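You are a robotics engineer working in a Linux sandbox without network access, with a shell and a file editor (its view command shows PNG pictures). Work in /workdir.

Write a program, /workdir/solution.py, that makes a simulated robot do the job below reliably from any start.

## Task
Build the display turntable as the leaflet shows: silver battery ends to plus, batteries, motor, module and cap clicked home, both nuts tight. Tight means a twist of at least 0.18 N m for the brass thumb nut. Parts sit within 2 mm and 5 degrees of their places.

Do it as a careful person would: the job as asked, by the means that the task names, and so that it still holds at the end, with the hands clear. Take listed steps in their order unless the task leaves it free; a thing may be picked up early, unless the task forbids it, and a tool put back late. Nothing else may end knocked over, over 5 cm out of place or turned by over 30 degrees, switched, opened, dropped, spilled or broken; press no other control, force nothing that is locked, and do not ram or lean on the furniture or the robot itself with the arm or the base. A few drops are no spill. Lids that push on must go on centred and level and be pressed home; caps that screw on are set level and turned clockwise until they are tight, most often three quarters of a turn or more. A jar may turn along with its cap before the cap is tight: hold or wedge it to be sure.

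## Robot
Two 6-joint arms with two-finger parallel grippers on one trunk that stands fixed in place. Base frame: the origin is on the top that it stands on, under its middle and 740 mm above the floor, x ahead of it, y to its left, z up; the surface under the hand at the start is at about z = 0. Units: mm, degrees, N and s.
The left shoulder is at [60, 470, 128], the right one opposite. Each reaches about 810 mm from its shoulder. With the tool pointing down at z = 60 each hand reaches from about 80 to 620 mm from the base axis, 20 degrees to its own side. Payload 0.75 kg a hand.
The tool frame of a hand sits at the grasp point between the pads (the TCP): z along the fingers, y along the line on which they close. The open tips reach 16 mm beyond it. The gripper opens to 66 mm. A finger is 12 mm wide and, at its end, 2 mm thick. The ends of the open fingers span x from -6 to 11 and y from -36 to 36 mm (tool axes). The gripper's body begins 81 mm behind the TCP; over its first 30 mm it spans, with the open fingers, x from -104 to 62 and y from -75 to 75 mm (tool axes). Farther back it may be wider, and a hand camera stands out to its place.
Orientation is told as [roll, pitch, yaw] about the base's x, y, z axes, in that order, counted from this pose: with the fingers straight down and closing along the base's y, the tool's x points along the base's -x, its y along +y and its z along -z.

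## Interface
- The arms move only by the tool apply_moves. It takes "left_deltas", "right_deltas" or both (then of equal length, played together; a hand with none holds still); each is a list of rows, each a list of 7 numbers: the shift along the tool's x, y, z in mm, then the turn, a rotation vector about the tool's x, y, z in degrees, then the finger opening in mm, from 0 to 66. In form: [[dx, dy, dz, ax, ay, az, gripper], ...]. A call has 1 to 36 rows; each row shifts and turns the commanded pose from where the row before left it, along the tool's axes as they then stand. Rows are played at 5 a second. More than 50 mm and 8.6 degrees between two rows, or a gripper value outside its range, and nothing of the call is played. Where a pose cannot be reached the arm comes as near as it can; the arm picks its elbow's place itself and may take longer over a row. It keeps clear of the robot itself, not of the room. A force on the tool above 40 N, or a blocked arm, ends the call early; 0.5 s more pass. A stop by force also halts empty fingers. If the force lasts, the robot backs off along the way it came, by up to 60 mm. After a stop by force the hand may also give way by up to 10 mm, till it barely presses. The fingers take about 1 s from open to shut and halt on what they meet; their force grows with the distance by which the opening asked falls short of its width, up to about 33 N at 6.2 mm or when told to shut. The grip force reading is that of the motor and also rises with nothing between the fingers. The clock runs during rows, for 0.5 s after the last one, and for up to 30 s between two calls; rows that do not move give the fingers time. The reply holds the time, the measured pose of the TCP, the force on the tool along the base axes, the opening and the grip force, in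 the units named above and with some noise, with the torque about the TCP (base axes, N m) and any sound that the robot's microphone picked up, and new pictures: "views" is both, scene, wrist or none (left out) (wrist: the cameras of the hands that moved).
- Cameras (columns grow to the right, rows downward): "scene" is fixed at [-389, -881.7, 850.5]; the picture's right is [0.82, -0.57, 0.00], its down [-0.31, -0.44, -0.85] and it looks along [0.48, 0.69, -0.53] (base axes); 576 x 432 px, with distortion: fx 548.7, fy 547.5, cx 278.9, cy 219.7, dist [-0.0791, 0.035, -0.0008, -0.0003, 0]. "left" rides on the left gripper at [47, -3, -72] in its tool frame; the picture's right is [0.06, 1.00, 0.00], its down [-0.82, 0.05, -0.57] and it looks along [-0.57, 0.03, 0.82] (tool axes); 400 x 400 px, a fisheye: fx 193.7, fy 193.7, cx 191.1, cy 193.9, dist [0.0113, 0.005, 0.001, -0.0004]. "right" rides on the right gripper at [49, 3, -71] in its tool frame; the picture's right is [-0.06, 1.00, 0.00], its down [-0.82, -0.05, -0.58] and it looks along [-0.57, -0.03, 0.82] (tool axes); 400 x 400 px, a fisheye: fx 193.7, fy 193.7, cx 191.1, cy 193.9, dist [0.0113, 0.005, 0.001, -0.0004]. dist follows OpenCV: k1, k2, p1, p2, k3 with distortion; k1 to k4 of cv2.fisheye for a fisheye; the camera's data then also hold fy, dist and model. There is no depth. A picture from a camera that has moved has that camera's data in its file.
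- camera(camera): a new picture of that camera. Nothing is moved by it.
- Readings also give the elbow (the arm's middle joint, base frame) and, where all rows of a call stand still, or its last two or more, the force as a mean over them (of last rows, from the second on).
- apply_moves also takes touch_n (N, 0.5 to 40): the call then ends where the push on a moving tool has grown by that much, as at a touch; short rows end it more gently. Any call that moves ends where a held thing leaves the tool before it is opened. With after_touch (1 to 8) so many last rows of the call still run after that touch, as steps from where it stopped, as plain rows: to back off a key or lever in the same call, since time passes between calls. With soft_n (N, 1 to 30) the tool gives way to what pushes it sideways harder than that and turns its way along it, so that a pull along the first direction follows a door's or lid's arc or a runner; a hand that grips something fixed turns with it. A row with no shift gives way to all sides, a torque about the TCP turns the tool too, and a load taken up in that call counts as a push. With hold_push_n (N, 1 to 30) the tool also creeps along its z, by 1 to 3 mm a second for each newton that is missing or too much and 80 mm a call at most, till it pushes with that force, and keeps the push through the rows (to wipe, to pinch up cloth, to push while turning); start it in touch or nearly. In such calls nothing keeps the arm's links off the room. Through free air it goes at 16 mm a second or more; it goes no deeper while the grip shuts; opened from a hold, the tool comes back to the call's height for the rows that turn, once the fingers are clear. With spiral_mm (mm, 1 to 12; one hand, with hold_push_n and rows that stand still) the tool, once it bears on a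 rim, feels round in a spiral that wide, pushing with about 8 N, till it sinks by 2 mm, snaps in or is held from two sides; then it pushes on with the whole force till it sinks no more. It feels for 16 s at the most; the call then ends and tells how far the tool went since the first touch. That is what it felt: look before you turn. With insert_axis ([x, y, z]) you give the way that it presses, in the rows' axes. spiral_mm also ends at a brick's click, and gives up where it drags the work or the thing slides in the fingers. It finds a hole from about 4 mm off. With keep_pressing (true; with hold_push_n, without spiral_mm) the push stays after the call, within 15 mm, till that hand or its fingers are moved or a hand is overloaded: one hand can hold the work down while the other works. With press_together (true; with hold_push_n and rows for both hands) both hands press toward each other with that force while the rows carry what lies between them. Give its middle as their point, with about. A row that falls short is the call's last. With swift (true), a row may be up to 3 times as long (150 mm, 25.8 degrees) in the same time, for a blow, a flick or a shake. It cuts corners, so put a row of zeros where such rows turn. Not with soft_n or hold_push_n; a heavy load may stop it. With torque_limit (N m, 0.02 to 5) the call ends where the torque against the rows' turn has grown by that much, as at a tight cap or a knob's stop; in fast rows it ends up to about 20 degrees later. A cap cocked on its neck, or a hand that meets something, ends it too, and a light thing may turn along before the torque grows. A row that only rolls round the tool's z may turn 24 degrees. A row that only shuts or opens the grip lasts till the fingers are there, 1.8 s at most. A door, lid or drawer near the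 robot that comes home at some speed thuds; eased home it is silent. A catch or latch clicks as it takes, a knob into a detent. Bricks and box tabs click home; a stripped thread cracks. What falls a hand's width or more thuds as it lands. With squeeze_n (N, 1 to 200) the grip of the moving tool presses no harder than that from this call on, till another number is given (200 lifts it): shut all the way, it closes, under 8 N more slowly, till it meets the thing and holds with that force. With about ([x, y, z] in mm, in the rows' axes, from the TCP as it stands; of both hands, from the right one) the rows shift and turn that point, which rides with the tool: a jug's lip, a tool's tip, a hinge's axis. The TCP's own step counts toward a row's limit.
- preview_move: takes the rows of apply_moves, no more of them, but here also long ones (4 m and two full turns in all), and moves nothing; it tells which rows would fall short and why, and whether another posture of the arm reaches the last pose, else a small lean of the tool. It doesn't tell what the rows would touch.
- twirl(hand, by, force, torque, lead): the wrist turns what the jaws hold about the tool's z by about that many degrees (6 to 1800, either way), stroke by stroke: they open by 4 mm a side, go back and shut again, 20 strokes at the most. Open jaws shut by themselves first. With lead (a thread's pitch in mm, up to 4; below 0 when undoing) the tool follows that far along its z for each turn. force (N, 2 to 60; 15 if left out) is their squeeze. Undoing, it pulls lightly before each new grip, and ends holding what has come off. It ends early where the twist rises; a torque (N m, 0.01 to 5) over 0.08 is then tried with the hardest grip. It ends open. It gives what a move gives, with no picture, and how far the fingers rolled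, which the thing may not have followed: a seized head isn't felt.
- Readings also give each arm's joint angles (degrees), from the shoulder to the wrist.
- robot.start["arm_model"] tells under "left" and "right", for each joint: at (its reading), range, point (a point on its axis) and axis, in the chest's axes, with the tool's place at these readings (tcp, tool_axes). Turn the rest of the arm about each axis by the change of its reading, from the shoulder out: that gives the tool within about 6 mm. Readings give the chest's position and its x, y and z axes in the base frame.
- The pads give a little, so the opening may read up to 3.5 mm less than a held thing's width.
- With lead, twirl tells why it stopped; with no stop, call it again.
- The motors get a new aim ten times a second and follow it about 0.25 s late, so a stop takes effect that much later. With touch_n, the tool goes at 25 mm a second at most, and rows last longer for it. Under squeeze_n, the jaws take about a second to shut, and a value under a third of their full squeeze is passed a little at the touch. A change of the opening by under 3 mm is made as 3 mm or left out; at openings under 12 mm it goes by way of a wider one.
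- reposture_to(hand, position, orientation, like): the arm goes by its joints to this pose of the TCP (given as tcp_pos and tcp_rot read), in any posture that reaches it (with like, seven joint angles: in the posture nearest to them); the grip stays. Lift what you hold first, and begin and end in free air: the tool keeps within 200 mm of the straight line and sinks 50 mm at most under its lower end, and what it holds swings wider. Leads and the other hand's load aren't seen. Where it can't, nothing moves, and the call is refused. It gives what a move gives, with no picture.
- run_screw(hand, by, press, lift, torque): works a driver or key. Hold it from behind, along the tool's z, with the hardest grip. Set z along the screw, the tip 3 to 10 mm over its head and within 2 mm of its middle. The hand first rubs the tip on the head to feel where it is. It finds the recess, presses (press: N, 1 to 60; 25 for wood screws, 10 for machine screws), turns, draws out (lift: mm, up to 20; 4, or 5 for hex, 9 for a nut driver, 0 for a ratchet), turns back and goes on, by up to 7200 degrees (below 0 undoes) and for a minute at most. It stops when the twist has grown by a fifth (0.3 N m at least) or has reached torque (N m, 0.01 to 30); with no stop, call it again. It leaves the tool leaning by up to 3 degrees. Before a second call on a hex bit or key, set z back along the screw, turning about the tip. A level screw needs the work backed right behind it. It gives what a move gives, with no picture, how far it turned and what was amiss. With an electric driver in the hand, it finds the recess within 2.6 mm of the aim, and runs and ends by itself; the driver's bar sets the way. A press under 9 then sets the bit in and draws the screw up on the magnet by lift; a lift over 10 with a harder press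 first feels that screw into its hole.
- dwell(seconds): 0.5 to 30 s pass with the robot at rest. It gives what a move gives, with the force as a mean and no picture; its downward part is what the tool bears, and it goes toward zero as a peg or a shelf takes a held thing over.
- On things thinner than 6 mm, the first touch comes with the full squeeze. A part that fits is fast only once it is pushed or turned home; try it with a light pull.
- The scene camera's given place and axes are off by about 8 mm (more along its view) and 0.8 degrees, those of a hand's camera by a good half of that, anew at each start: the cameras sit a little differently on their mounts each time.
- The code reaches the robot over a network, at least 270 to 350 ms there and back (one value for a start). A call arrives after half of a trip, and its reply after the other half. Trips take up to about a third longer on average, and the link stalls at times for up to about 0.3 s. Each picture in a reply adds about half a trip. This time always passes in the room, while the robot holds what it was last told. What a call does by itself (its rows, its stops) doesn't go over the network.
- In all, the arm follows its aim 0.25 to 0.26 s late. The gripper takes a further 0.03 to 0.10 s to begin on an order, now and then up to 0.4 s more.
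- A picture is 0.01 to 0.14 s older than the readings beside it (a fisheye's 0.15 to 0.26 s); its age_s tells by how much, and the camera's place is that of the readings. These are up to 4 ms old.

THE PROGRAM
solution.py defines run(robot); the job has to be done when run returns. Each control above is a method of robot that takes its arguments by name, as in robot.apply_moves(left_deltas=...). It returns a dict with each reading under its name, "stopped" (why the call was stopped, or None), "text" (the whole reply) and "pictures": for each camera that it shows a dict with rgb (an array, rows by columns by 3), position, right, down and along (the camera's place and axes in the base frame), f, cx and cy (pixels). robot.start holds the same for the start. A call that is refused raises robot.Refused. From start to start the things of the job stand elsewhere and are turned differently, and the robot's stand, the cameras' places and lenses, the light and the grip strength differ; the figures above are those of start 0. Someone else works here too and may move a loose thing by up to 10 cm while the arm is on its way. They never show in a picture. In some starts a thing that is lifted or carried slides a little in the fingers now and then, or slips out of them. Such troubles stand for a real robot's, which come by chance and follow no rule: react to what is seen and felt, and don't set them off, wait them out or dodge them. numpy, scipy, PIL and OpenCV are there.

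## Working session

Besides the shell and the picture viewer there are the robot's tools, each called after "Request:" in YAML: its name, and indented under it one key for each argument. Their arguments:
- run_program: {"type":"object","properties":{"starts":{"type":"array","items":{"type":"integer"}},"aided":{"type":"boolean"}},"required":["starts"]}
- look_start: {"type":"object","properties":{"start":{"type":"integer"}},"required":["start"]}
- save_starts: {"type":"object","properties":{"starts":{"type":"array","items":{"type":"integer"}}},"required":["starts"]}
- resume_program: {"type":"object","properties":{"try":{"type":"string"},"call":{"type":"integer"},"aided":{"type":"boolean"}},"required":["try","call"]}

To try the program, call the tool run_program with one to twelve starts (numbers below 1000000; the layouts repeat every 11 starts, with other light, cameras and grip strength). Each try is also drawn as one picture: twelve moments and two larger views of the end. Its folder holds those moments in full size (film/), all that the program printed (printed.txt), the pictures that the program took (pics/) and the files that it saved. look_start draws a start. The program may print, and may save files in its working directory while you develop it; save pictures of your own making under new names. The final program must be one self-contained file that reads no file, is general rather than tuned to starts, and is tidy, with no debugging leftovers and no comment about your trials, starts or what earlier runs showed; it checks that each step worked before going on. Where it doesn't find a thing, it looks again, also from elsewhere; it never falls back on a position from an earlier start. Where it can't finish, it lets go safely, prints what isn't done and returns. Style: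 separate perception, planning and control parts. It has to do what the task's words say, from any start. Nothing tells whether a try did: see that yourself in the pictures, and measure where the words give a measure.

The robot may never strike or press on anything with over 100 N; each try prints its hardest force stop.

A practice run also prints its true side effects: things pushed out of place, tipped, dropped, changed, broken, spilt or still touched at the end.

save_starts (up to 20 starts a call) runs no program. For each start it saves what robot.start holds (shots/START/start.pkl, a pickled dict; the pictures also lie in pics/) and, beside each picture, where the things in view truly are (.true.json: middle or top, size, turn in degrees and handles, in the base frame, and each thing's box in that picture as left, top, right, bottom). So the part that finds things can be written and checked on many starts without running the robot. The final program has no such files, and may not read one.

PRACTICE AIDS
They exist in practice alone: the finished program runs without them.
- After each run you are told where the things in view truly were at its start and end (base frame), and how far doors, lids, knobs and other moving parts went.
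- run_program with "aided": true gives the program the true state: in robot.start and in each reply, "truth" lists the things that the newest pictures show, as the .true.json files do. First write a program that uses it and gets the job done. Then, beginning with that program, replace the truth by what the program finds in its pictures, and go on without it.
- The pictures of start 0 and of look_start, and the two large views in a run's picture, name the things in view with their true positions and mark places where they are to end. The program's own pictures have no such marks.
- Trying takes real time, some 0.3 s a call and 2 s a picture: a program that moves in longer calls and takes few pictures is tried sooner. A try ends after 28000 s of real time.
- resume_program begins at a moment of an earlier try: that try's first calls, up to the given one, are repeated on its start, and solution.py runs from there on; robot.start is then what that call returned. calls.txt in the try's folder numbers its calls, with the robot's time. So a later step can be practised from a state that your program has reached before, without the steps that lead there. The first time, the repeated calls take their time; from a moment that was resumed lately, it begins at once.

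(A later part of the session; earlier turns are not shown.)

Request:
run_program:
  starts: [33,34,35,36,37,38,39,40,41,42,43]
  aided: true

```text
start 33: the program ran to its end; ended at 2589 s after 1354 calls; force stops 1, the hardest at 40 N; side effects: none; picture: runs/038_start33/film.png
truly, at the start (base frame, mm): white gear middle [213.0, -245.0, 17.0], turned -90.0 degrees; yellow gear middle [210.0, -42.0, 17.0], turned 170.0 degrees; blue gear middle [283.0, -176.0, 17.0], turned 153.0 degrees; red drive gear middle [288.0, -263.0, 39.0], turned -123.0 degrees; clear top plate middle [373.0, 385.0, 18.0], turned -90.0 degrees; steel ball middle [249.0, 297.0, 17.0], turned 125.0 degrees; steel ball middle [262.0, 229.0, 17.0], turned -174.0 degrees; steel ball middle [180.0, 25.0, 17.0], turned -162.0 degrees; black platter middle [468.0, -258.0, 18.0], turned -87.0 degrees; green battery middle [209.0, 522.0, 7.0], turned -12.0 degrees; green battery middle [189.0, 285.0, 17.0], turned -1.0 degrees; brass thumb nut middle [241.0, 411.0, 17.0], turned -171.0 degrees; brass thumb nut middle [183.0, 188.0, 17.0], turned -92.0 degrees; round motor middle [224.0, 340.0, 22.0], turned 77.0 degrees; speed module middle [158.0, 120.0, 17.0], turned -134.0 degrees; silver centre cap middle [476.0, -141.0, 11.0], turned 87.0 degrees
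truly, at the end (base frame, mm): clear top plate middle [313.0, 111.0, 76.0], turned -90.0 degrees; black platter middle [313.0, 110.0, 95.0], turned -80.0 degrees; brass thumb nut middle [255.0, 188.0, 79.0], turned 120.0 degrees; brass thumb nut middle [371.0, 32.0, 79.0], turned -116.0 degrees; silver centre cap middle [313.0, 110.0, 112.0], turned 68.0 degrees; yellow paint bottle middle [331.0, -594.0, 41.0], turned -90.0 degrees; needle oil bottle middle [275.0, -594.0, 31.0], turned -90.0 degrees; small colour cup middle [389.0, -594.0, 24.0], turned -90.0 degrees; green paint bottle middle [331.0, -652.0, 41.0], turned -90.0 degrees; cleaner bottle middle [331.0, -710.0, 44.0], turned -90.0 degrees; airbrush middle [268.0, -720.0, 17.0], turned -90.0 degrees; airbrush project board middle [411.0, -710.0, 5.0], turned -90.0 degrees; red paint bottle middle [331.0, -768.0, 41.0], turned -90.0 degrees; airbrush caddy middle [502.0, -710.0, 21.0], turned -90.0 degrees; turntable chassis middle [313.0, 110.0, 47.0], turned -90.0 degrees; turntable project board middle [313.0, 110.0, 7.0], turned -90.0 degrees
Trying again: the battery has moved.
Trying again: the battery is not where it was seen.
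Trying again: the left arm stopped: stopped in row 2 (left hand): the force on the tool passed its limit at 40 N (the readings are from after the stop); the commanded pose is now the measured one.
Trying again: the ball is not where it was seen.
Trying again: the cap has not stayed in its seat.

start 34: the program ran to its end; ended at 2171 s after 1089 calls; force stops 0; side effects: none; picture: runs/038_start34/film.png
truly, at the start (base frame, mm): white gear middle [517.0, -288.0, 16.0], turned 86.0 degrees; yellow gear middle [225.0, -63.0, 17.0], turned 19.0 degrees; blue gear middle [228.0, -137.0, 17.0], turned -9.0 degrees; red drive gear middle [382.0, -257.0, 39.0], turned -45.0 degrees; clear top plate middle [423.0, 385.0, 18.0], turned -90.0 degrees; steel ball middle [202.0, 93.0, 7.0], turned 99.0 degrees; steel ball middle [246.0, 240.0, 17.0], turned -90.0 degrees; steel ball middle [238.0, 303.0, 17.0], turned 110.0 degrees; black platter middle [418.0, -115.0, 19.0], turned -90.0 degrees; green battery middle [308.0, 249.0, 17.0], turned 150.0 degrees; green battery middle [203.0, 197.0, 7.0], turned -88.0 degrees; brass thumb nut middle [257.0, 140.0, 17.0], turned -126.0 degrees; brass thumb nut middle [288.0, -100.0, 17.0], turned 127.0 degrees; round motor middle [247.0, 410.0, 22.0], turned -13.0 degrees; speed module middle [241.0, 18.0, 19.0], turned 39.0 degrees; silver centre cap middle [319.0, -154.0, 17.0], turned 151.0 degrees
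truly, at the end (base frame, mm): yellow gear middle [362.0, 56.0, 52.0], turned 35.0 degrees; clear top plate middle [363.0, 110.0, 76.0], turned -91.0 degrees; black platter middle [363.0, 110.0, 95.0], turned 31.0 degrees; brass thumb nut middle [305.0, 188.0, 79.0], turned 164.0 degrees; brass thumb nut middle [421.0, 32.0, 79.0], turned 117.0 degrees; silver centre cap middle [363.0, 110.0, 111.0], turned -149.0 degrees; yellow paint bottle middle [381.0, -594.0, 41.0], turned -90.0 degrees; needle oil bottle middle [325.0, -594.0, 31.0], turned -90.0 degrees; small colour cup middle [439.0, -594.0, 24.0], turned -90.0 degrees; green paint bottle middle [381.0, -652.0, 41.0], turned -90.0 degrees; cleaner bottle middle [381.0, -710.0, 44.0], turned -90.0 degrees; airbrush middle [317.0, -720.0, 17.0], turned -90.0 degrees; airbrush project board middle [461.0, -710.0, 5.0], turned -90.0 degrees; red paint bottle middle [381.0, -768.0, 41.0], turned -90.0 degrees; turntable chassis middle [363.0, 110.0, 47.0], turned -90.0 degrees; turntable project board middle [363.0, 110.0, 7.0], turned -90.0 degrees
Trying again: the left arm stopped: stopped in row 6 (left hand): the held thing left the tool; the commanded pose is now the measured one.

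start 35: the program ran to its end; ended at 1912 s after 1032 calls; force stops 0; side effects: none; picture: runs/038_start35/film.png
truly, at the start (base frame, mm): white gear middle [272.0, -208.0, 17.0], turned -14.0 degrees; yellow gear middle [217.0, -131.0, 17.0], turned 87.0 degrees; blue gear middle [443.0, -332.0, 17.0], turned 150.0 degrees; red drive gear middle [358.0, -348.0, 39.0], turned -90.0 degrees; clear top plate middle [423.0, 285.0, 18.0], turned -90.0 degrees; steel ball middle [302.0, 315.0, 17.0], turned -150.0 degrees; steel ball middle [247.0, 137.0, 17.0], turned 128.0 degrees; steel ball middle [66.0, 220.0, 7.0], turned -81.0 degrees; black platter middle [418.0, -215.0, 19.0], turned -90.0 degrees; green battery middle [248.0, 458.0, 7.0], turned -1.0 degrees; green battery middle [255.0, 355.0, 17.0], turned -90.0 degrees; brass thumb nut middle [206.0, 75.0, 11.0], turned -21.0 degrees; brass thumb nut middle [205.0, -209.0, 11.0], turned 115.0 degrees; round motor middle [286.0, 229.0, 22.0], turned -134.0 degrees; speed module middle [383.0, 417.0, 16.0], turned 77.0 degrees; silver centre cap middle [501.0, -401.0, 11.0], turned 76.0 degrees
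truly, at the end (base frame, mm): white gear middle [335.0, -30.0, 47.0], turned -1.0 degrees; yellow gear middle [362.0, -44.0, 52.0], turned 85.0 degrees; red drive gear middle [363.0, 10.0, 84.0], turned -46.0 degrees; clear top plate middle [364.0, 10.0, 76.0], turned -90.0 degrees; steel ball middle [338.0, -35.0, 80.0], turned -135.0 degrees; steel ball middle [338.0, 56.0, 80.0], turned 135.0 degrees; steel ball middle [416.0, 9.0, 80.0], turned -32.0 degrees; black platter middle [364.0, 10.0, 95.0], turned -46.0 degrees; brass thumb nut middle [305.0, 88.0, 79.0], turned -54.0 degrees; brass thumb nut middle [421.0, -68.0, 79.0], turned -37.0 degrees; silver centre cap middle [363.0, 10.0, 111.0], turned -143.0 degrees; yellow paint bottle middle [381.0, -694.0, 41.0], turned -90.0 degrees; needle oil bottle middle [325.0, -694.0, 31.0], turned -90.0 degrees; small colour cup middle [439.0, -694.0, 24.0], turned -90.0 degrees; green paint bottle middle [381.0, -752.0, 41.0], turned -90.0 degrees; cleaner bottle middle [381.0, -810.0, 44.0], turned -90.0 degrees

start 36: the program ran to its end; ended at 1497 s after 1138 calls; force stops 0; side effects: none; picture: runs/038_start36/film.png
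truly, at the start (base frame, mm): white gear middle [213.0, -395.0, 17.0], turned -90.0 degrees; yellow gear middle [207.0, -180.0, 17.0], turned 25.0 degrees; blue gear middle [235.0, -311.0, 17.0], turned -5.0 degrees; red drive gear middle [476.0, -430.0, 36.0], turned 32.0 degrees; clear top plate middle [433.0, 306.0, 18.0], turned -171.0 degrees; steel ball middle [433.0, 192.0, 17.0], turned 55.0 degrees; steel ball middle [203.0, 112.0, 17.0], turned -179.0 degrees; steel ball middle [401.0, 193.0, 17.0], turned -162.0 degrees; black platter middle [368.0, -265.0, 19.0], turned -90.0 degrees; green battery middle [229.0, 351.0, 17.0], turned -179.0 degrees; green battery middle [191.0, 273.0, 19.0], turned 26.0 degrees; brass thumb nut middle [308.0, 148.0, 17.0], turned 23.0 degrees; brass thumb nut middle [273.0, 104.0, 17.0], turned -88.0 degrees; round motor middle [222.0, 172.0, 22.0], turned 51.0 degrees; speed module middle [174.0, 72.0, 19.0], turned -123.0 degrees; silver centre cap middle [332.0, -388.0, 17.0], turned 36.0 degrees
truly, at the end (base frame, mm): white gear middle [285.0, -80.0, 47.0], turned -60.0 degrees; yellow gear middle [312.0, -95.0, 52.0], turned 25.0 degrees; red drive gear middle [313.0, -40.0, 84.0], turned 91.0 degrees; clear top plate middle [314.0, -39.0, 77.0], turned -90.0 degrees; steel ball middle [433.0, 192.0, 17.0], turned 55.0 degrees; steel ball middle [203.0, 112.0, 17.0], turned -179.0 degrees; steel ball middle [401.0, 193.0, 17.0], turned -162.0 degrees; black platter middle [368.0, -265.0, 19.0], turned -90.0 degrees; brass thumb nut middle [255.0, 38.0, 79.0], turned -30.0 degrees; brass thumb nut middle [372.0, -131.0, 86.0], turned 13.0 degrees; silver centre cap middle [332.0, -388.0, 17.0], turned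 36.0 degrees; yellow paint bottle middle [331.0, -744.0, 41.0], turned -90.0 degrees; small colour cup middle [389.0, -744.0, 24.0], turned -90.0 degrees; needle oil bottle middle [275.0, -744.0, 31.0], turned -90.0 degrees; green paint bottle middle [331.0, -802.0, 41.0], turned -90.0 degrees; turntable chassis middle [313.0, -40.0, 47.0], turned -90.0 degrees
The pictures do not confirm that the nut is in its seat.
Trying again: the nut is not to be seen on its stud.
Trying again: the nut is not to be seen on its stud.
Trying again: the nut is not to be seen on its stud.
Stopped: the nut is not to be seen on its stud.
Not done: nut, ball, ball, ball, platter, cap

start 37: the program ran to its end; ended at 1911 s after 957 calls; force stops 0; side effects: none; picture: runs/038_start37/film.png
truly, at the start (base frame, mm): white gear middle [349.0, -186.0, 17.0], turned -80.0 degrees; yellow gear middle [168.0, -155.0, 17.0], turned -155.0 degrees; blue gear middle [226.0, -228.0, 17.0], turned -72.0 degrees; red drive gear middle [317.0, -301.0, 39.0], turned 100.0 degrees; clear top plate middle [373.0, 335.0, 18.0], turned -90.0 degrees; steel ball middle [267.0, 452.0, 17.0], turned -16.0 degrees; steel ball middle [163.0, 95.0, 17.0], turned 37.0 degrees; steel ball middle [239.0, 294.0, 17.0], turned -116.0 degrees; black platter middle [451.0, -330.0, 19.0], turned 169.0 degrees; green battery middle [164.0, 203.0, 17.0], turned 8.0 degrees; green battery middle [134.0, 153.0, 7.0], turned -92.0 degrees; brass thumb nut middle [242.0, 185.0, 17.0], turned -114.0 degrees; brass thumb nut middle [187.0, -8.0, 17.0], turned -135.0 degrees; round motor middle [188.0, 346.0, 22.0], turned 131.0 degrees; speed module middle [212.0, 467.0, 16.0], turned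 78.0 degrees; silver centre cap middle [450.0, -198.0, 17.0], turned -35.0 degrees
truly, at the end (base frame, mm): yellow gear middle [311.0, 5.0, 52.0], turned -174.0 degrees; red drive gear middle [313.0, 59.0, 84.0], turned 132.0 degrees; clear top plate middle [313.0, 59.0, 76.0], turned -91.0 degrees; steel ball middle [365.0, 58.0, 80.0], turned 66.0 degrees; steel ball middle [288.0, 104.0, 80.0], turned -131.0 degrees; black platter middle [313.0, 59.0, 95.0], turned -138.0 degrees; brass thumb nut middle [370.0, -20.0, 79.0], turned -155.0 degrees; brass thumb nut middle [256.0, 138.0, 79.0], turned 168.0 degrees; silver centre cap middle [313.0, 59.0, 111.0], turned -4.0 degrees; yellow paint bottle middle [331.0, -644.0, 41.0], turned -90.0 degrees; small colour cup middle [389.0, -644.0, 24.0], turned -90.0 degrees; needle oil bottle middle [275.0, -644.0, 31.0], turned -90.0 degrees; green paint bottle middle [331.0, -702.0, 41.0], turned -90.0 degrees; cleaner bottle middle [331.0, -760.0, 44.0], turned -90.0 degrees; airbrush middle [267.0, -770.0, 17.0], turned -90.0 degrees; airbrush project board middle [411.0, -760.0, 5.0], turned -90.0 degrees
Trying again: the battery is not where it was seen.

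start 38: the program ran to its end; ended at 1996 s after 1115 calls; force stops 0; side effects: none; picture: runs/038_start38/film.png
truly, at the start (base frame, mm): white gear middle [243.0, -73.0, 17.0], turned -168.0 degrees; yellow gear middle [208.0, -146.0, 15.0], turned -131.0 degrees; blue gear middle [337.0, -271.0, 17.0], turned -20.0 degrees; red drive gear middle [351.0, -141.0, 39.0], turned -39.0 degrees; clear top plate middle [460.0, 339.0, 18.0], turned 178.0 degrees; steel ball middle [260.0, 63.0, 17.0], turned -13.0 degrees; steel ball middle [314.0, 145.0, 17.0], turned 155.0 degrees; steel ball middle [346.0, 161.0, 17.0], turned 14.0 degrees; black platter middle [505.0, -367.0, 19.0], turned 18.0 degrees; green battery middle [280.0, 284.0, 17.0], turned -148.0 degrees; green battery middle [214.0, 396.0, 17.0], turned -137.0 degrees; brass thumb nut middle [237.0, 263.0, 17.0], turned -41.0 degrees; brass thumb nut middle [214.0, 159.0, 17.0], turned 102.0 degrees; round motor middle [250.0, 100.0, 22.0], turned -91.0 degrees; speed module middle [278.0, 423.0, 9.0], turned -3.0 degrees; silver centre cap middle [265.0, -400.0, 11.0], turned -20.0 degrees
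truly, at the end (base frame, mm): white gear middle [334.0, -30.0, 47.0], turned -170.0 degrees; yellow gear middle [361.0, -44.0, 52.0], turned 120.0 degrees; red drive gear middle [363.0, 10.0, 84.0], turned -25.0 degrees; clear top plate middle [363.0, 10.0, 76.0], turned -90.0 degrees; steel ball middle [336.0, -35.0, 80.0], turned 44.0 degrees; steel ball middle [337.0, 55.0, 80.0], turned 168.0 degrees; steel ball middle [415.0, 9.0, 80.0], turned 16.0 degrees; black platter middle [362.0, 10.0, 95.0], turned 65.0 degrees; brass thumb nut middle [420.0, -68.0, 79.0], turned -142.0 degrees; brass thumb nut middle [305.0, 88.0, 79.0], turned 64.0 degrees; silver centre cap middle [363.0, 10.0, 111.0], turned 114.0 degrees; yellow paint bottle middle [381.0, -694.0, 41.0], turned -90.0 degrees; needle oil bottle middle [325.0, -694.0, 31.0], turned -90.0 degrees; small colour cup middle [439.0, -694.0, 24.0], turned -90.0 degrees; green paint bottle middle [381.0, -752.0, 41.0], turned -90.0 degrees; cleaner bottle middle [381.0, -810.0, 44.0], turned -90.0 degrees

start 39: the program ran to its end; ended at 2046 s after 1369 calls; force stops 0; side effects: none; picture: runs/038_start39/film.png
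truly, at the start (base frame, mm): white gear middle [205.0, -433.0, 17.0], turned 127.0 degrees; yellow gear middle [234.0, -191.0, 17.0], turned 45.0 degrees; blue gear middle [213.0, -310.0, 17.0], turned -90.0 degrees; red drive gear middle [342.0, -391.0, 39.0], turned -25.0 degrees; clear top plate middle [373.0, 235.0, 18.0], turned -90.0 degrees; steel ball middle [278.0, 359.0, 17.0], turned -75.0 degrees; steel ball middle [168.0, 334.0, 17.0], turned 150.0 degrees; steel ball middle [152.0, -33.0, 7.0], turned 77.0 degrees; black platter middle [368.0, -265.0, 19.0], turned -90.0 degrees; green battery middle [209.0, 267.0, 17.0], turned 175.0 degrees; green battery middle [225.0, 334.0, 17.0], turned 92.0 degrees; brass thumb nut middle [305.0, 97.0, 17.0], turned -41.0 degrees; brass thumb nut middle [200.0, -119.0, 17.0], turned 120.0 degrees; round motor middle [185.0, 88.0, 22.0], turned 16.0 degrees; speed module middle [179.0, 174.0, 19.0], turned 167.0 degrees; silver centre cap middle [457.0, -413.0, 17.0], turned 50.0 degrees
truly, at the end (base frame, mm): white gear middle [282.0, -80.0, 47.0], turned 171.0 degrees; yellow gear middle [309.0, -95.0, 52.0], turned 44.0 degrees; red drive gear middle [312.0, -41.0, 84.0], turned 20.0 degrees; clear top plate middle [312.0, -41.0, 76.0], turned -92.0 degrees; steel ball middle [287.0, 5.0, 80.0], turned -90.0 degrees; steel ball middle [284.0, -85.0, 80.0], turned 14.0 degrees; steel ball middle [363.0, -42.0, 80.0], turned 62.0 degrees; black platter middle [312.0, -40.0, 95.0], turned -70.0 degrees; brass thumb nut middle [255.0, 38.0, 79.0], turned -43.0 degrees; brass thumb nut middle [368.0, -120.0, 79.0], turned 120.0 degrees; silver centre cap middle [312.0, -40.0, 111.0], turned 94.0 degrees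; yellow paint bottle middle [331.0, -744.0, 41.0], turned -90.0 degrees; needle oil bottle middle [275.0, -744.0, 31.0], turned -90.0 degrees; small colour cup middle [389.0, -744.0, 24.0], turned -90.0 degrees; green paint bottle middle [331.0, -802.0, 41.0], turned -90.0 degrees

start 40: the program ran to its end; ended at 2149 s after 1022 calls; force stops 0; side effects: none; picture: runs/038_start40/film.png
truly, at the start (base frame, mm): white gear middle [270.0, -298.0, 15.0], turned -121.0 degrees; yellow gear middle [224.0, -137.0, 17.0], turned -127.0 degrees; blue gear middle [257.0, -219.0, 17.0], turned -113.0 degrees; red drive gear middle [401.0, -243.0, 39.0], turned 79.0 degrees; clear top plate middle [493.0, 419.0, 18.0], turned -173.0 degrees; steel ball middle [252.0, 285.0, 17.0], turned 171.0 degrees; steel ball middle [220.0, 277.0, 17.0], turned 20.0 degrees; steel ball middle [240.0, 30.0, 17.0], turned 88.0 degrees; black platter middle [418.0, -115.0, 19.0], turned -90.0 degrees; green battery middle [304.0, 553.0, 7.0], turned -148.0 degrees; green battery middle [309.0, 425.0, 17.0], turned -6.0 degrees; brass thumb nut middle [220.0, 323.0, 17.0], turned -65.0 degrees; brass thumb nut middle [278.0, -47.0, 17.0], turned -43.0 degrees; round motor middle [219.0, 453.0, 22.0], turned 105.0 degrees; speed module middle [361.0, 249.0, 19.0], turned -105.0 degrees; silver centre cap middle [496.0, -242.0, 17.0], turned -69.0 degrees
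truly, at the end (base frame, mm): white gear middle [334.0, 70.0, 47.0], turned 15.0 degrees; yellow gear middle [361.0, 56.0, 52.0], turned -129.0 degrees; clear top plate middle [363.0, 110.0, 76.0], turned -90.0 degrees; black platter middle [363.0, 110.0, 95.0], turned -23.0 degrees; brass thumb nut middle [305.0, 189.0, 79.0], turned -90.0 degrees; brass thumb nut middle [420.0, 32.0, 79.0], turned -38.0 degrees; silver centre cap middle [363.0, 110.0, 111.0], turned 17.0 degrees; yellow paint bottle middle [381.0, -594.0, 41.0], turned -90.0 degrees; needle oil bottle middle [325.0, -594.0, 31.0], turned -90.0 degrees; small colour cup middle [439.0, -594.0, 24.0], turned -90.0 degrees; green paint bottle middle [381.0, -652.0, 41.0], turned -90.0 degrees; cleaner bottle middle [381.0, -710.0, 44.0], turned -90.0 degrees; airbrush middle [318.0, -720.0, 17.0], turned -90.0 degrees; airbrush project board middle [461.0, -710.0, 5.0], turned -90.0 degrees; red paint bottle middle [381.0, -768.0, 41.0], turned -90.0 degrees; turntable chassis middle [363.0, 110.0, 47.0], turned -90.0 degrees

start 41: the program ran to its end; ended at 2217 s after 1228 calls; force stops 0; side effects: none; picture: runs/038_start41/film.png
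truly, at the start (base frame, mm): white gear middle [286.0, -273.0, 17.0], turned 76.0 degrees; yellow gear middle [202.0, -33.0, 14.0], turned 154.0 degrees; blue gear middle [508.0, -254.0, 17.0], turned -112.0 degrees; red drive gear middle [382.0, -266.0, 39.0], turned 158.0 degrees; clear top plate middle [496.0, 440.0, 18.0], turned 3.0 degrees; steel ball middle [235.0, 426.0, 17.0], turned 172.0 degrees; steel ball middle [113.0, 144.0, 7.0], turned -82.0 degrees; steel ball middle [206.0, 240.0, 7.0], turned 117.0 degrees; black platter middle [347.0, -72.0, 19.0], turned 88.0 degrees; green battery middle [325.0, 249.0, 17.0], turned 3.0 degrees; green battery middle [251.0, 567.0, 7.0], turned 168.0 degrees; brass thumb nut middle [217.0, 186.0, 17.0], turned 124.0 degrees; brass thumb nut middle [285.0, 370.0, 17.0], turned -91.0 degrees; round motor middle [258.0, 259.0, 22.0], turned 104.0 degrees; speed module middle [228.0, 315.0, 19.0], turned -50.0 degrees; silver centre cap middle [271.0, -208.0, 17.0], turned -104.0 degrees
truly, at the end (base frame, mm): clear top plate middle [363.0, 110.0, 76.0], turned -90.0 degrees; black platter middle [363.0, 110.0, 95.0], turned 142.0 degrees; brass thumb nut middle [420.0, 32.0, 79.0], turned 101.0 degrees; brass thumb nut middle [305.0, 189.0, 79.0], turned -135.0 degrees; silver centre cap middle [362.0, 110.0, 111.0], turned -59.0 degrees; yellow paint bottle middle [381.0, -594.0, 41.0], turned -90.0 degrees; needle oil bottle middle [325.0, -594.0, 31.0], turned -90.0 degrees; small colour cup middle [439.0, -594.0, 24.0], turned -90.0 degrees; green paint bottle middle [381.0, -652.0, 41.0], turned -90.0 degrees; cleaner bottle middle [381.0, -710.0, 44.0], turned -90.0 degrees; airbrush middle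 [318.0, -720.0, 17.0], turned -90.0 degrees; airbrush project board middle [461.0, -710.0, 5.0], turned -90.0 degrees; red paint bottle middle [381.0, -768.0, 41.0], turned -90.0 degrees; turntable chassis middle [362.0, 111.0, 47.0], turned -90.0 degrees; turntable project board middle [363.0, 110.0, 7.0], turned -90.0 degrees; airbrush caddy middle [552.0, -710.0, 21.0], turned -90.0 degrees

start 42: the program ran to its end; ended at 2173 s after 1043 calls; force stops 0; side effects: none; picture: runs/038_start42/film.png
truly, at the start (base frame, mm): white gear middle [284.0, -236.0, 17.0], turned 71.0 degrees; yellow gear middle [240.0, 6.0, 17.0], turned 96.0 degrees; blue gear middle [226.0, -135.0, 17.0], turned 89.0 degrees; red drive gear middle [356.0, -302.0, 37.0], turned 174.0 degrees; clear top plate middle [423.0, 385.0, 18.0], turned -90.0 degrees; steel ball middle [335.0, 241.0, 17.0], turned 148.0 degrees; steel ball middle [204.0, 87.0, 7.0], turned -14.0 degrees; steel ball middle [301.0, 235.0, 17.0], turned 162.0 degrees; black platter middle [418.0, -115.0, 19.0], turned -90.0 degrees; green battery middle [325.0, 470.0, 17.0], turned -81.0 degrees; green battery middle [223.0, 292.0, 17.0], turned 152.0 degrees; brass thumb nut middle [311.0, -20.0, 17.0], turned 33.0 degrees; brass thumb nut middle [206.0, 202.0, 12.0], turned 66.0 degrees; round motor middle [233.0, 354.0, 22.0], turned 126.0 degrees; speed module middle [207.0, 438.0, 16.0], turned -44.0 degrees; silver centre cap middle [434.0, -278.0, 17.0], turned -104.0 degrees
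truly, at the end (base frame, mm): clear top plate middle [363.0, 110.0, 76.0], turned -91.0 degrees; black platter middle [363.0, 110.0, 95.0], turned 22.0 degrees; brass thumb nut middle [305.0, 188.0, 79.0], turned 35.0 degrees; brass thumb nut middle [421.0, 32.0, 79.0], turned 136.0 degrees; silver centre cap middle [363.0, 110.0, 111.0], turned -29.0 degrees; yellow paint bottle middle [381.0, -594.0, 41.0], turned -90.0 degrees; needle oil bottle middle [325.0, -594.0, 31.0], turned -90.0 degrees; green paint bottle middle [381.0, -652.0, 41.0], turned -90.0 degrees; cleaner bottle middle [381.0, -710.0, 44.0], turned -90.0 degrees; airbrush middle [317.0, -720.0, 17.0], turned -90.0 degrees; airbrush project board middle [461.0, -710.0, 5.0], turned -90.0 degrees; red paint bottle middle [381.0, -768.0, 41.0], turned -90.0 degrees; turntable chassis middle [363.0, 110.0, 47.0], turned -90.0 degrees; turntable project board middle [363.0, 110.0, 7.0], turned -90.0 degrees; airbrush caddy middle [552.0, -710.0, 21.0], turned -90.0 degrees; blue paint bottle middle [381.0, -826.0, 41.0], turned -90.0 degrees
Trying again: the motor is not where it was seen.
Trying again: the right arm stopped: stopped in row 7 (right hand): the held thing left the tool; the commanded pose is now the measured one.

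start 43: the program ran to its end; ended at 2573 s after 1129 calls; force stops 1, the hardest at 40 N; side effects: none; picture: runs/038_start43/film.png
truly, at the start (base frame, mm): white gear middle [266.0, -382.0, 17.0], turned -93.0 degrees; yellow gear middle [181.0, -132.0, 17.0], turned -110.0 degrees; blue gear middle [171.0, -275.0, 17.0], turned -70.0 degrees; red drive gear middle [358.0, -399.0, 39.0], turned -70.0 degrees; clear top plate middle [360.0, 353.0, 18.0], turned 95.0 degrees; steel ball middle [438.0, 225.0, 17.0], turned -40.0 degrees; steel ball middle [270.0, 102.0, 17.0], turned 60.0 degrees; steel ball middle [232.0, 105.0, 17.0], turned 135.0 degrees; black platter middle [388.0, -279.0, 19.0], turned -179.0 degrees; green battery middle [211.0, 161.0, 17.0], turned 38.0 degrees; green battery middle [375.0, 206.0, 17.0], turned -89.0 degrees; brass thumb nut middle [165.0, 32.0, 17.0], turned -82.0 degrees; brass thumb nut middle [245.0, -262.0, 17.0], turned -60.0 degrees; round motor middle [309.0, 154.0, 22.0], turned 24.0 degrees; speed module middle [154.0, 197.0, 15.0], turned 169.0 degrees; silver centre cap middle [434.0, -413.0, 17.0], turned 171.0 degrees
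truly, at the end (base frame, mm): white gear middle [283.0, -82.0, 47.0], turned -62.0 degrees; yellow gear middle [309.0, -98.0, 52.0], turned -127.0 degrees; red drive gear middle [314.0, -44.0, 84.0], turned -26.0 degrees; clear top plate middle [313.0, -44.0, 77.0], turned -93.0 degrees; steel ball middle [438.0, 225.0, 17.0], turned -40.0 degrees; steel ball middle [270.0, 102.0, 17.0], turned 60.0 degrees; steel ball middle [232.0, 105.0, 17.0], turned 135.0 degrees; black platter middle [388.0, -279.0, 19.0], turned -179.0 degrees; brass thumb nut middle [367.0, -125.0, 80.0], turned -179.0 degrees; brass thumb nut middle [260.0, 38.0, 79.0], turned 12.0 degrees; round motor middle [47.0, -43.0, 13.0], turned 145.0 degrees; silver centre cap middle [434.0, -413.0, 17.0], turned 171.0 degrees; yellow paint bottle middle [331.0, -744.0, 41.0], turned -90.0 degrees; small colour cup middle [389.0, -744.0, 24.0], turned -90.0 degrees; needle oil bottle middle [275.0, -744.0, 31.0], turned -90.0 degrees; green paint bottle middle [331.0, -802.0, 41.0], turned -90.0 degrees
The pictures do not confirm that the motor is in its seat.
Trying again: the nut has not stayed in its seat.
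Trying again: the nut does not run down its thread.
Trying again: the nut does not run down its thread.
Trying again: the nut is not tight.
Stopped: the nut is not tight.
Not done: nut, ball, ball, ball, platter, cap
```

```bash
cd /workdir && cat dev/s.sh && dev/s.sh 038_start43 0 170 | head -150
```

```text
#!/bin/bash
# summary of a run's out.txt: s.sh 032_start17 [from step]
f=$(ls -d /workdir/runs/$1*)/out.txt
awk -v s="${2:-0}" '/^STEP/{on=($2>=s)} on' $f | grep "STEP\|PLAN\|TROUBLE\|LOST\|SEATED\|SLID\|seated\|!!\|pushed\|down\|blocked\|snug\|stroke\|twist\|square\|tight\|no view\|END\|Error" | sed 's/np.float64//g' | cut -c1-${3:-130}
STEP 0 battery call 46 sim 172.60 wall 131.40 cpu 21.37
PLAN battery left 1.33 (7.0, 14) None
  down 1.04 snap
  seated [-0.69  0.19  0.17  0.    0.84 -0.05] 0.69 1.00 196
STEP 1 battery call 83 sim 253.20 wall 166.23 cpu 23.15
PLAN battery left 3.71 (14.0, 14) None
  down 6.29 
  seated [-0.74  0.13 -0.05 -0.    0.86 -0.51] 0.64 1.00 201
STEP 2 module call 120 sim 330.00 wall 203.75 cpu 25.45
PLAN module left 2.55 (14.0, 18) None
  down 4.79 
  seated [-0.73 -0.47 -0.29 -0.6   0.77  0.42] 0.72 1.00 286
STEP 3 motor call 158 sim 404.50 wall 238.48 cpu 27.32
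PLAN motor left 1.09 (7.0, 25) None
  down 8.07 
  !! 206 ['stopped in row 2 (left hand): the force on the tool passed its limit at 40 N (the readings are from after the stop); the commanded pose is now the measured one
  seated [ 0.34 -0.49 -6.75 -4.19 -4.27 -0.03] 0.43 0.27732933 170
  seated [-1.11  1.13 -5.51  0.81  0.72 -0.01] 0.33 0.26576525 176
  seated [-0.24 -0.58 -7.43 -4.5  -0.9  -0.  ] 0.40 0.26833954 166
NOT SEATED?
STEP 4 white gear call 239 sim 566.00 wall 318.57 cpu 33.53
PLAN white gear right 0.00 (0.0, 13) None
  down -0.74 
  seated [ 0.21 -0.04 -0.49 -0.29 -0.45  0.  ] 0.77 1.00 234
STEP 5 yellow gear call 304 sim 665.30 wall 359.54 cpu 34.95
PLAN yellow gear right 0.00 (0.0, 13) None
  down -0.42 
  seated [ 0.24 -0.34 -1.13  0.24  0.37 -0.  ] 0.65 1.00 229
STEP 6 blue gear call 344 sim 733.00 wall 388.10 cpu 36.03
PLAN blue gear right 0.00 (0.0, 13) None
  down -2.18 
  seated [-0.26 -0.4  -0.61 -0.27  0.06  0.  ] 0.62 1.00 223
STEP 7 red gear call 393 sim 807.60 wall 428.54 cpu 37.33
PLAN red gear right 0.00 (0.0, 14) None
  down -1.20 
  seated [-0.17 -0.01 -1.33  0.54 -0.44  0.  ] 0.62 1.00 326
STEP 8 top plate call 433 sim 879.80 wall 462.41 cpu 38.81
PLAN top plate left 2.67 (7.0, 40) None
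  down 0.31 
  seated [-0.55 -0.36 -0.3   0.26 -0.2   0.27] 0.73 1.00 695
STEP 9 nut call 488 sim 990.60 wall 517.12 cpu 45.08
PLAN nut left 0.00 (0.0, 26) None
  down 8.69 
  down 8.38 
  down 8.35 
  down 7.96 
  seated [-0.48 -3.41  7.06  0.12 -0.91  0.  ] 0.11 0.4 195
  seated [-0.74 -2.06  6.91  1.24  0.62  0.  ] 0.09 0.5153846 194
  seated [ 0.22 -3.37 10.03 -2.18 -2.09 -0.01] 0.12 0.5153846 191
NOT SEATED?
TROUBLE the nut has not stayed in its seat
PLAN nut right 2.16 (0.0, 26) None
  down 21.32 
  down 6.39 
  seated [ 0.27 -0.01  5.96  1.36 -0.17  0.  ] 0.72 1.00 196
  seated [-0.01  0.1   4.58 -0.57  0.74  0.  ] 0.72 1.00 193
  stroke 4.58 [0.46 0.61 4.2 ] -154.93 0.12 24.80
  stroke 3.78 [ 1.46 -0.29  2.3 ] -154.90 0.15 24.10
  stroke 2.98 [0.66 0.27 1.5 ] -154.50 0.12 24.10
  stroke 2.18 [0.23 0.69 1.51] -154.30 0.10 24.10
  stroke 1.38 [0.76 0.47 0.71] -154.22 0.13 24.10
  stroke 0.58 [0.66 0.58 0.01] -153.60 0.11 24.10
  stroke 0.30 [ 0.96  0.28 -0.79] -153.62 0.16 24.10
  !! 674 ['stopped in row 10 (left hand): the torque grew by the amount asked; the commanded pose is now the measured one'] [250.8   36.61  91.59] 24.10
  snug 0.30 [-0.76  0.98 -0.78] 45.05 -0.21 24.10
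  twist 0.13 0.68 [0.03 0.98 0.21] 24.10
  twist 0.23 0.93 [-0.06  1.09  0.11] 24.10
  twist 0.28 0.78 [-0.19  1.3   0.11] 24.10
  twist 0.38 0.88 [0.21 1.08 0.51] 24.10
  twist 0.43 0.89 [-0.32  1.4   0.32] 24.10
  twist 0.50 1.05 [-0.35  1.85  0.22] 24.10
  seated [ 0.19  0.23 -1.11 -2.08  0.41 -0.  ] 0.74 1.00 191
STEP 10 nut call 703 sim 1440.90 wall 754.97 cpu 52.56
PLAN nut left 8.45 (14.0, 26) (array([127., -60.,   0.]), 0.0)
PLAN nut right 50.01 (179.0, 26) (array([ 127., -120.,   13.]), 180.0)
PLAN nut right 0.00 (0.0, 26) None
  down 2.28 
  seated [ 1.21 -0.02 -2.32 -0.48 -4.82  0.01] 0.71 1.00 194
  seated [ 0.95  0.65 -2.86  0.24 -3.53  0.01] 0.69 1.00 187
  stroke 0.30 [-1.74 -0.59  0.3 ] 146.03 0.09 24.10
  stroke 0.30 [-2.11 -0.27 -0.8 ] 145.82 0.10 24.10
  stroke 0.30 [-1.74  0.9  -1.83] 145.20 0.10 24.10
  stroke 0.30 [-1.34  1.52 -3.22] 144.48 0.09 24.10
  stroke 0.30 [-1.64 -1.   -1.59] 142.81 0.15 24.50
  stroke 0.30 [-1.93 -0.36 -0.69] 142.94 0.06 24.10
  stroke 0.30 [-1.42  0.41 -2.94] 142.77 0.13 24.10
  stroke 0.30 [-1.37  0.02 -2.42] 141.68 0.11 24.10
  stroke 0.30 [-1.36 -2.64 -3.43] 141.02 0.15 24.50
  stroke 0.30 [-1.51 -0.09 -3.7 ] 141.05 0.07 24.10
  stroke 0.30 [-1.88 -1.58 -1.58] 140.63 0.09 24.10
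  stroke 0.30 [-1.49 -0.42 -1.21] 141.01 0.10 24.10
TROUBLE the nut does not run down its thread
  seated [-0.16  0.89 -3.25  0.71 -5.13 -0.  ] 0.73 1.00 177
  stroke 0.30 [-1.65 -0.05 -0.31] 146.16 0.11 24.80
  stroke 0.30 [-1.77  0.58 -1.34] 145.94 0.10 24.80
  stroke 0.30 [-2.29 -0.8  -2.19] 145.17 0.12 24.80
  stroke 0.30 [-2.34  0.95 -4.04] 144.55 0.10 24.10
  stroke 0.30 [-2.69  1.18 -1.33] 143.50 0.11 24.10
  stroke 0.30 [-2.81  0.33 -1.72] 143.22 0.12 24.10
  stroke 0.30 [-2.98  0.76 -1.88] 142.83 0.10 24.10
  stroke 0.30 [-2.36  0.94 -0.94] 142.64 0.10 24.10
  stroke 0.30 [-2.52  0.82 -0.22] 141.93 0.16 24.10
  stroke 0.30 [-2.11  1.57 -1.96] 141.19 0.10 24.10
  stroke 0.30 [-2.62 -1.04 -0.98] 140.48 0.07 24.10
  stroke 0.30 [-2.91 -0.96 -3.92] 139.82 0.13 24.10
TROUBLE the nut does not run down its thread
  seated [-0.78  1.   -4.29  0.56 -3.58  0.  ] 0.71 1.00 171
  stroke 0.30 [-2.13  0.87 -1.39] 145.85 0.15 24.80
  stroke 0.30 [-2.64 -0.25 -1.78] 145.25 0.10 24.50
  stroke 0.30 [-2.89  0.27 -1.8 ] 144.93 0.10 24.10
  stroke 0.30 [-3.12  0.47 -4.03] 144.73 0.11 24.10
  stroke 0.30 [-2.79  0.38 -1.5 ] 144.42 0.09 24.10
  stroke 0.30 [-3.13 -0.27 -0.44] 143.80 0.14 24.80
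  stroke 0.30 [-2.22  2.1  -1.62] 143.81 0.11 24.50
  stroke 0.30 [-2.75  0.04 -2.62] 143.38 0.12 24.80
  !! 1083 ['stopped in row 9 (right hand): the torque grew by the amount asked; the commanded pose is now the measured one'] [ 367.26 -132.33   90.77] 22.00
  snug 0.30 [ 1.57 -6.72 -2.74] -70.62 -0.14 22.00
  twist 0.07 0.51 [-2.47 -2.19 -0.84] 24.50
  twist 0.14 0.61 [-2.27 -2.1  -0.84] 24.50
  twist 0.13 0.71 [-2.14 -1.97 -0.85] 24.10
  twist 0.11 0.61 [-2.03 -0.28  0.25] 24.50
  twist 0.04 0.34 [-1.59 -0.02  0.23] 24.50
  twist 0.16 0.59 [-1.71  0.12  0.24] 24.50
  twist 0.12 0.66 [-0.42  0.74 -0.14] 24.50
  twist 0.09 0.58 [-0.21  0.75 -0.14] 24.50
  twist 0.14 0.69 [-0.22  0.74 -0.14] 24.50
  twist 0.16 0.62 [-0.46  0.73 -0.42] 24.50
  twist 0.10 0.52 [-0.9   0.41 -0.4 ] 24.50
  twist 0.14 0.18 [-0.56  0.7  -0.52] 24.50
  seated [-0.52  0.92 -2.01  1.57 -0.67  0.  ] 0.65 1.00 191
TROUBLE the nut is not tight
END 1129 1481.40 cpu 72.95 MB 230
```

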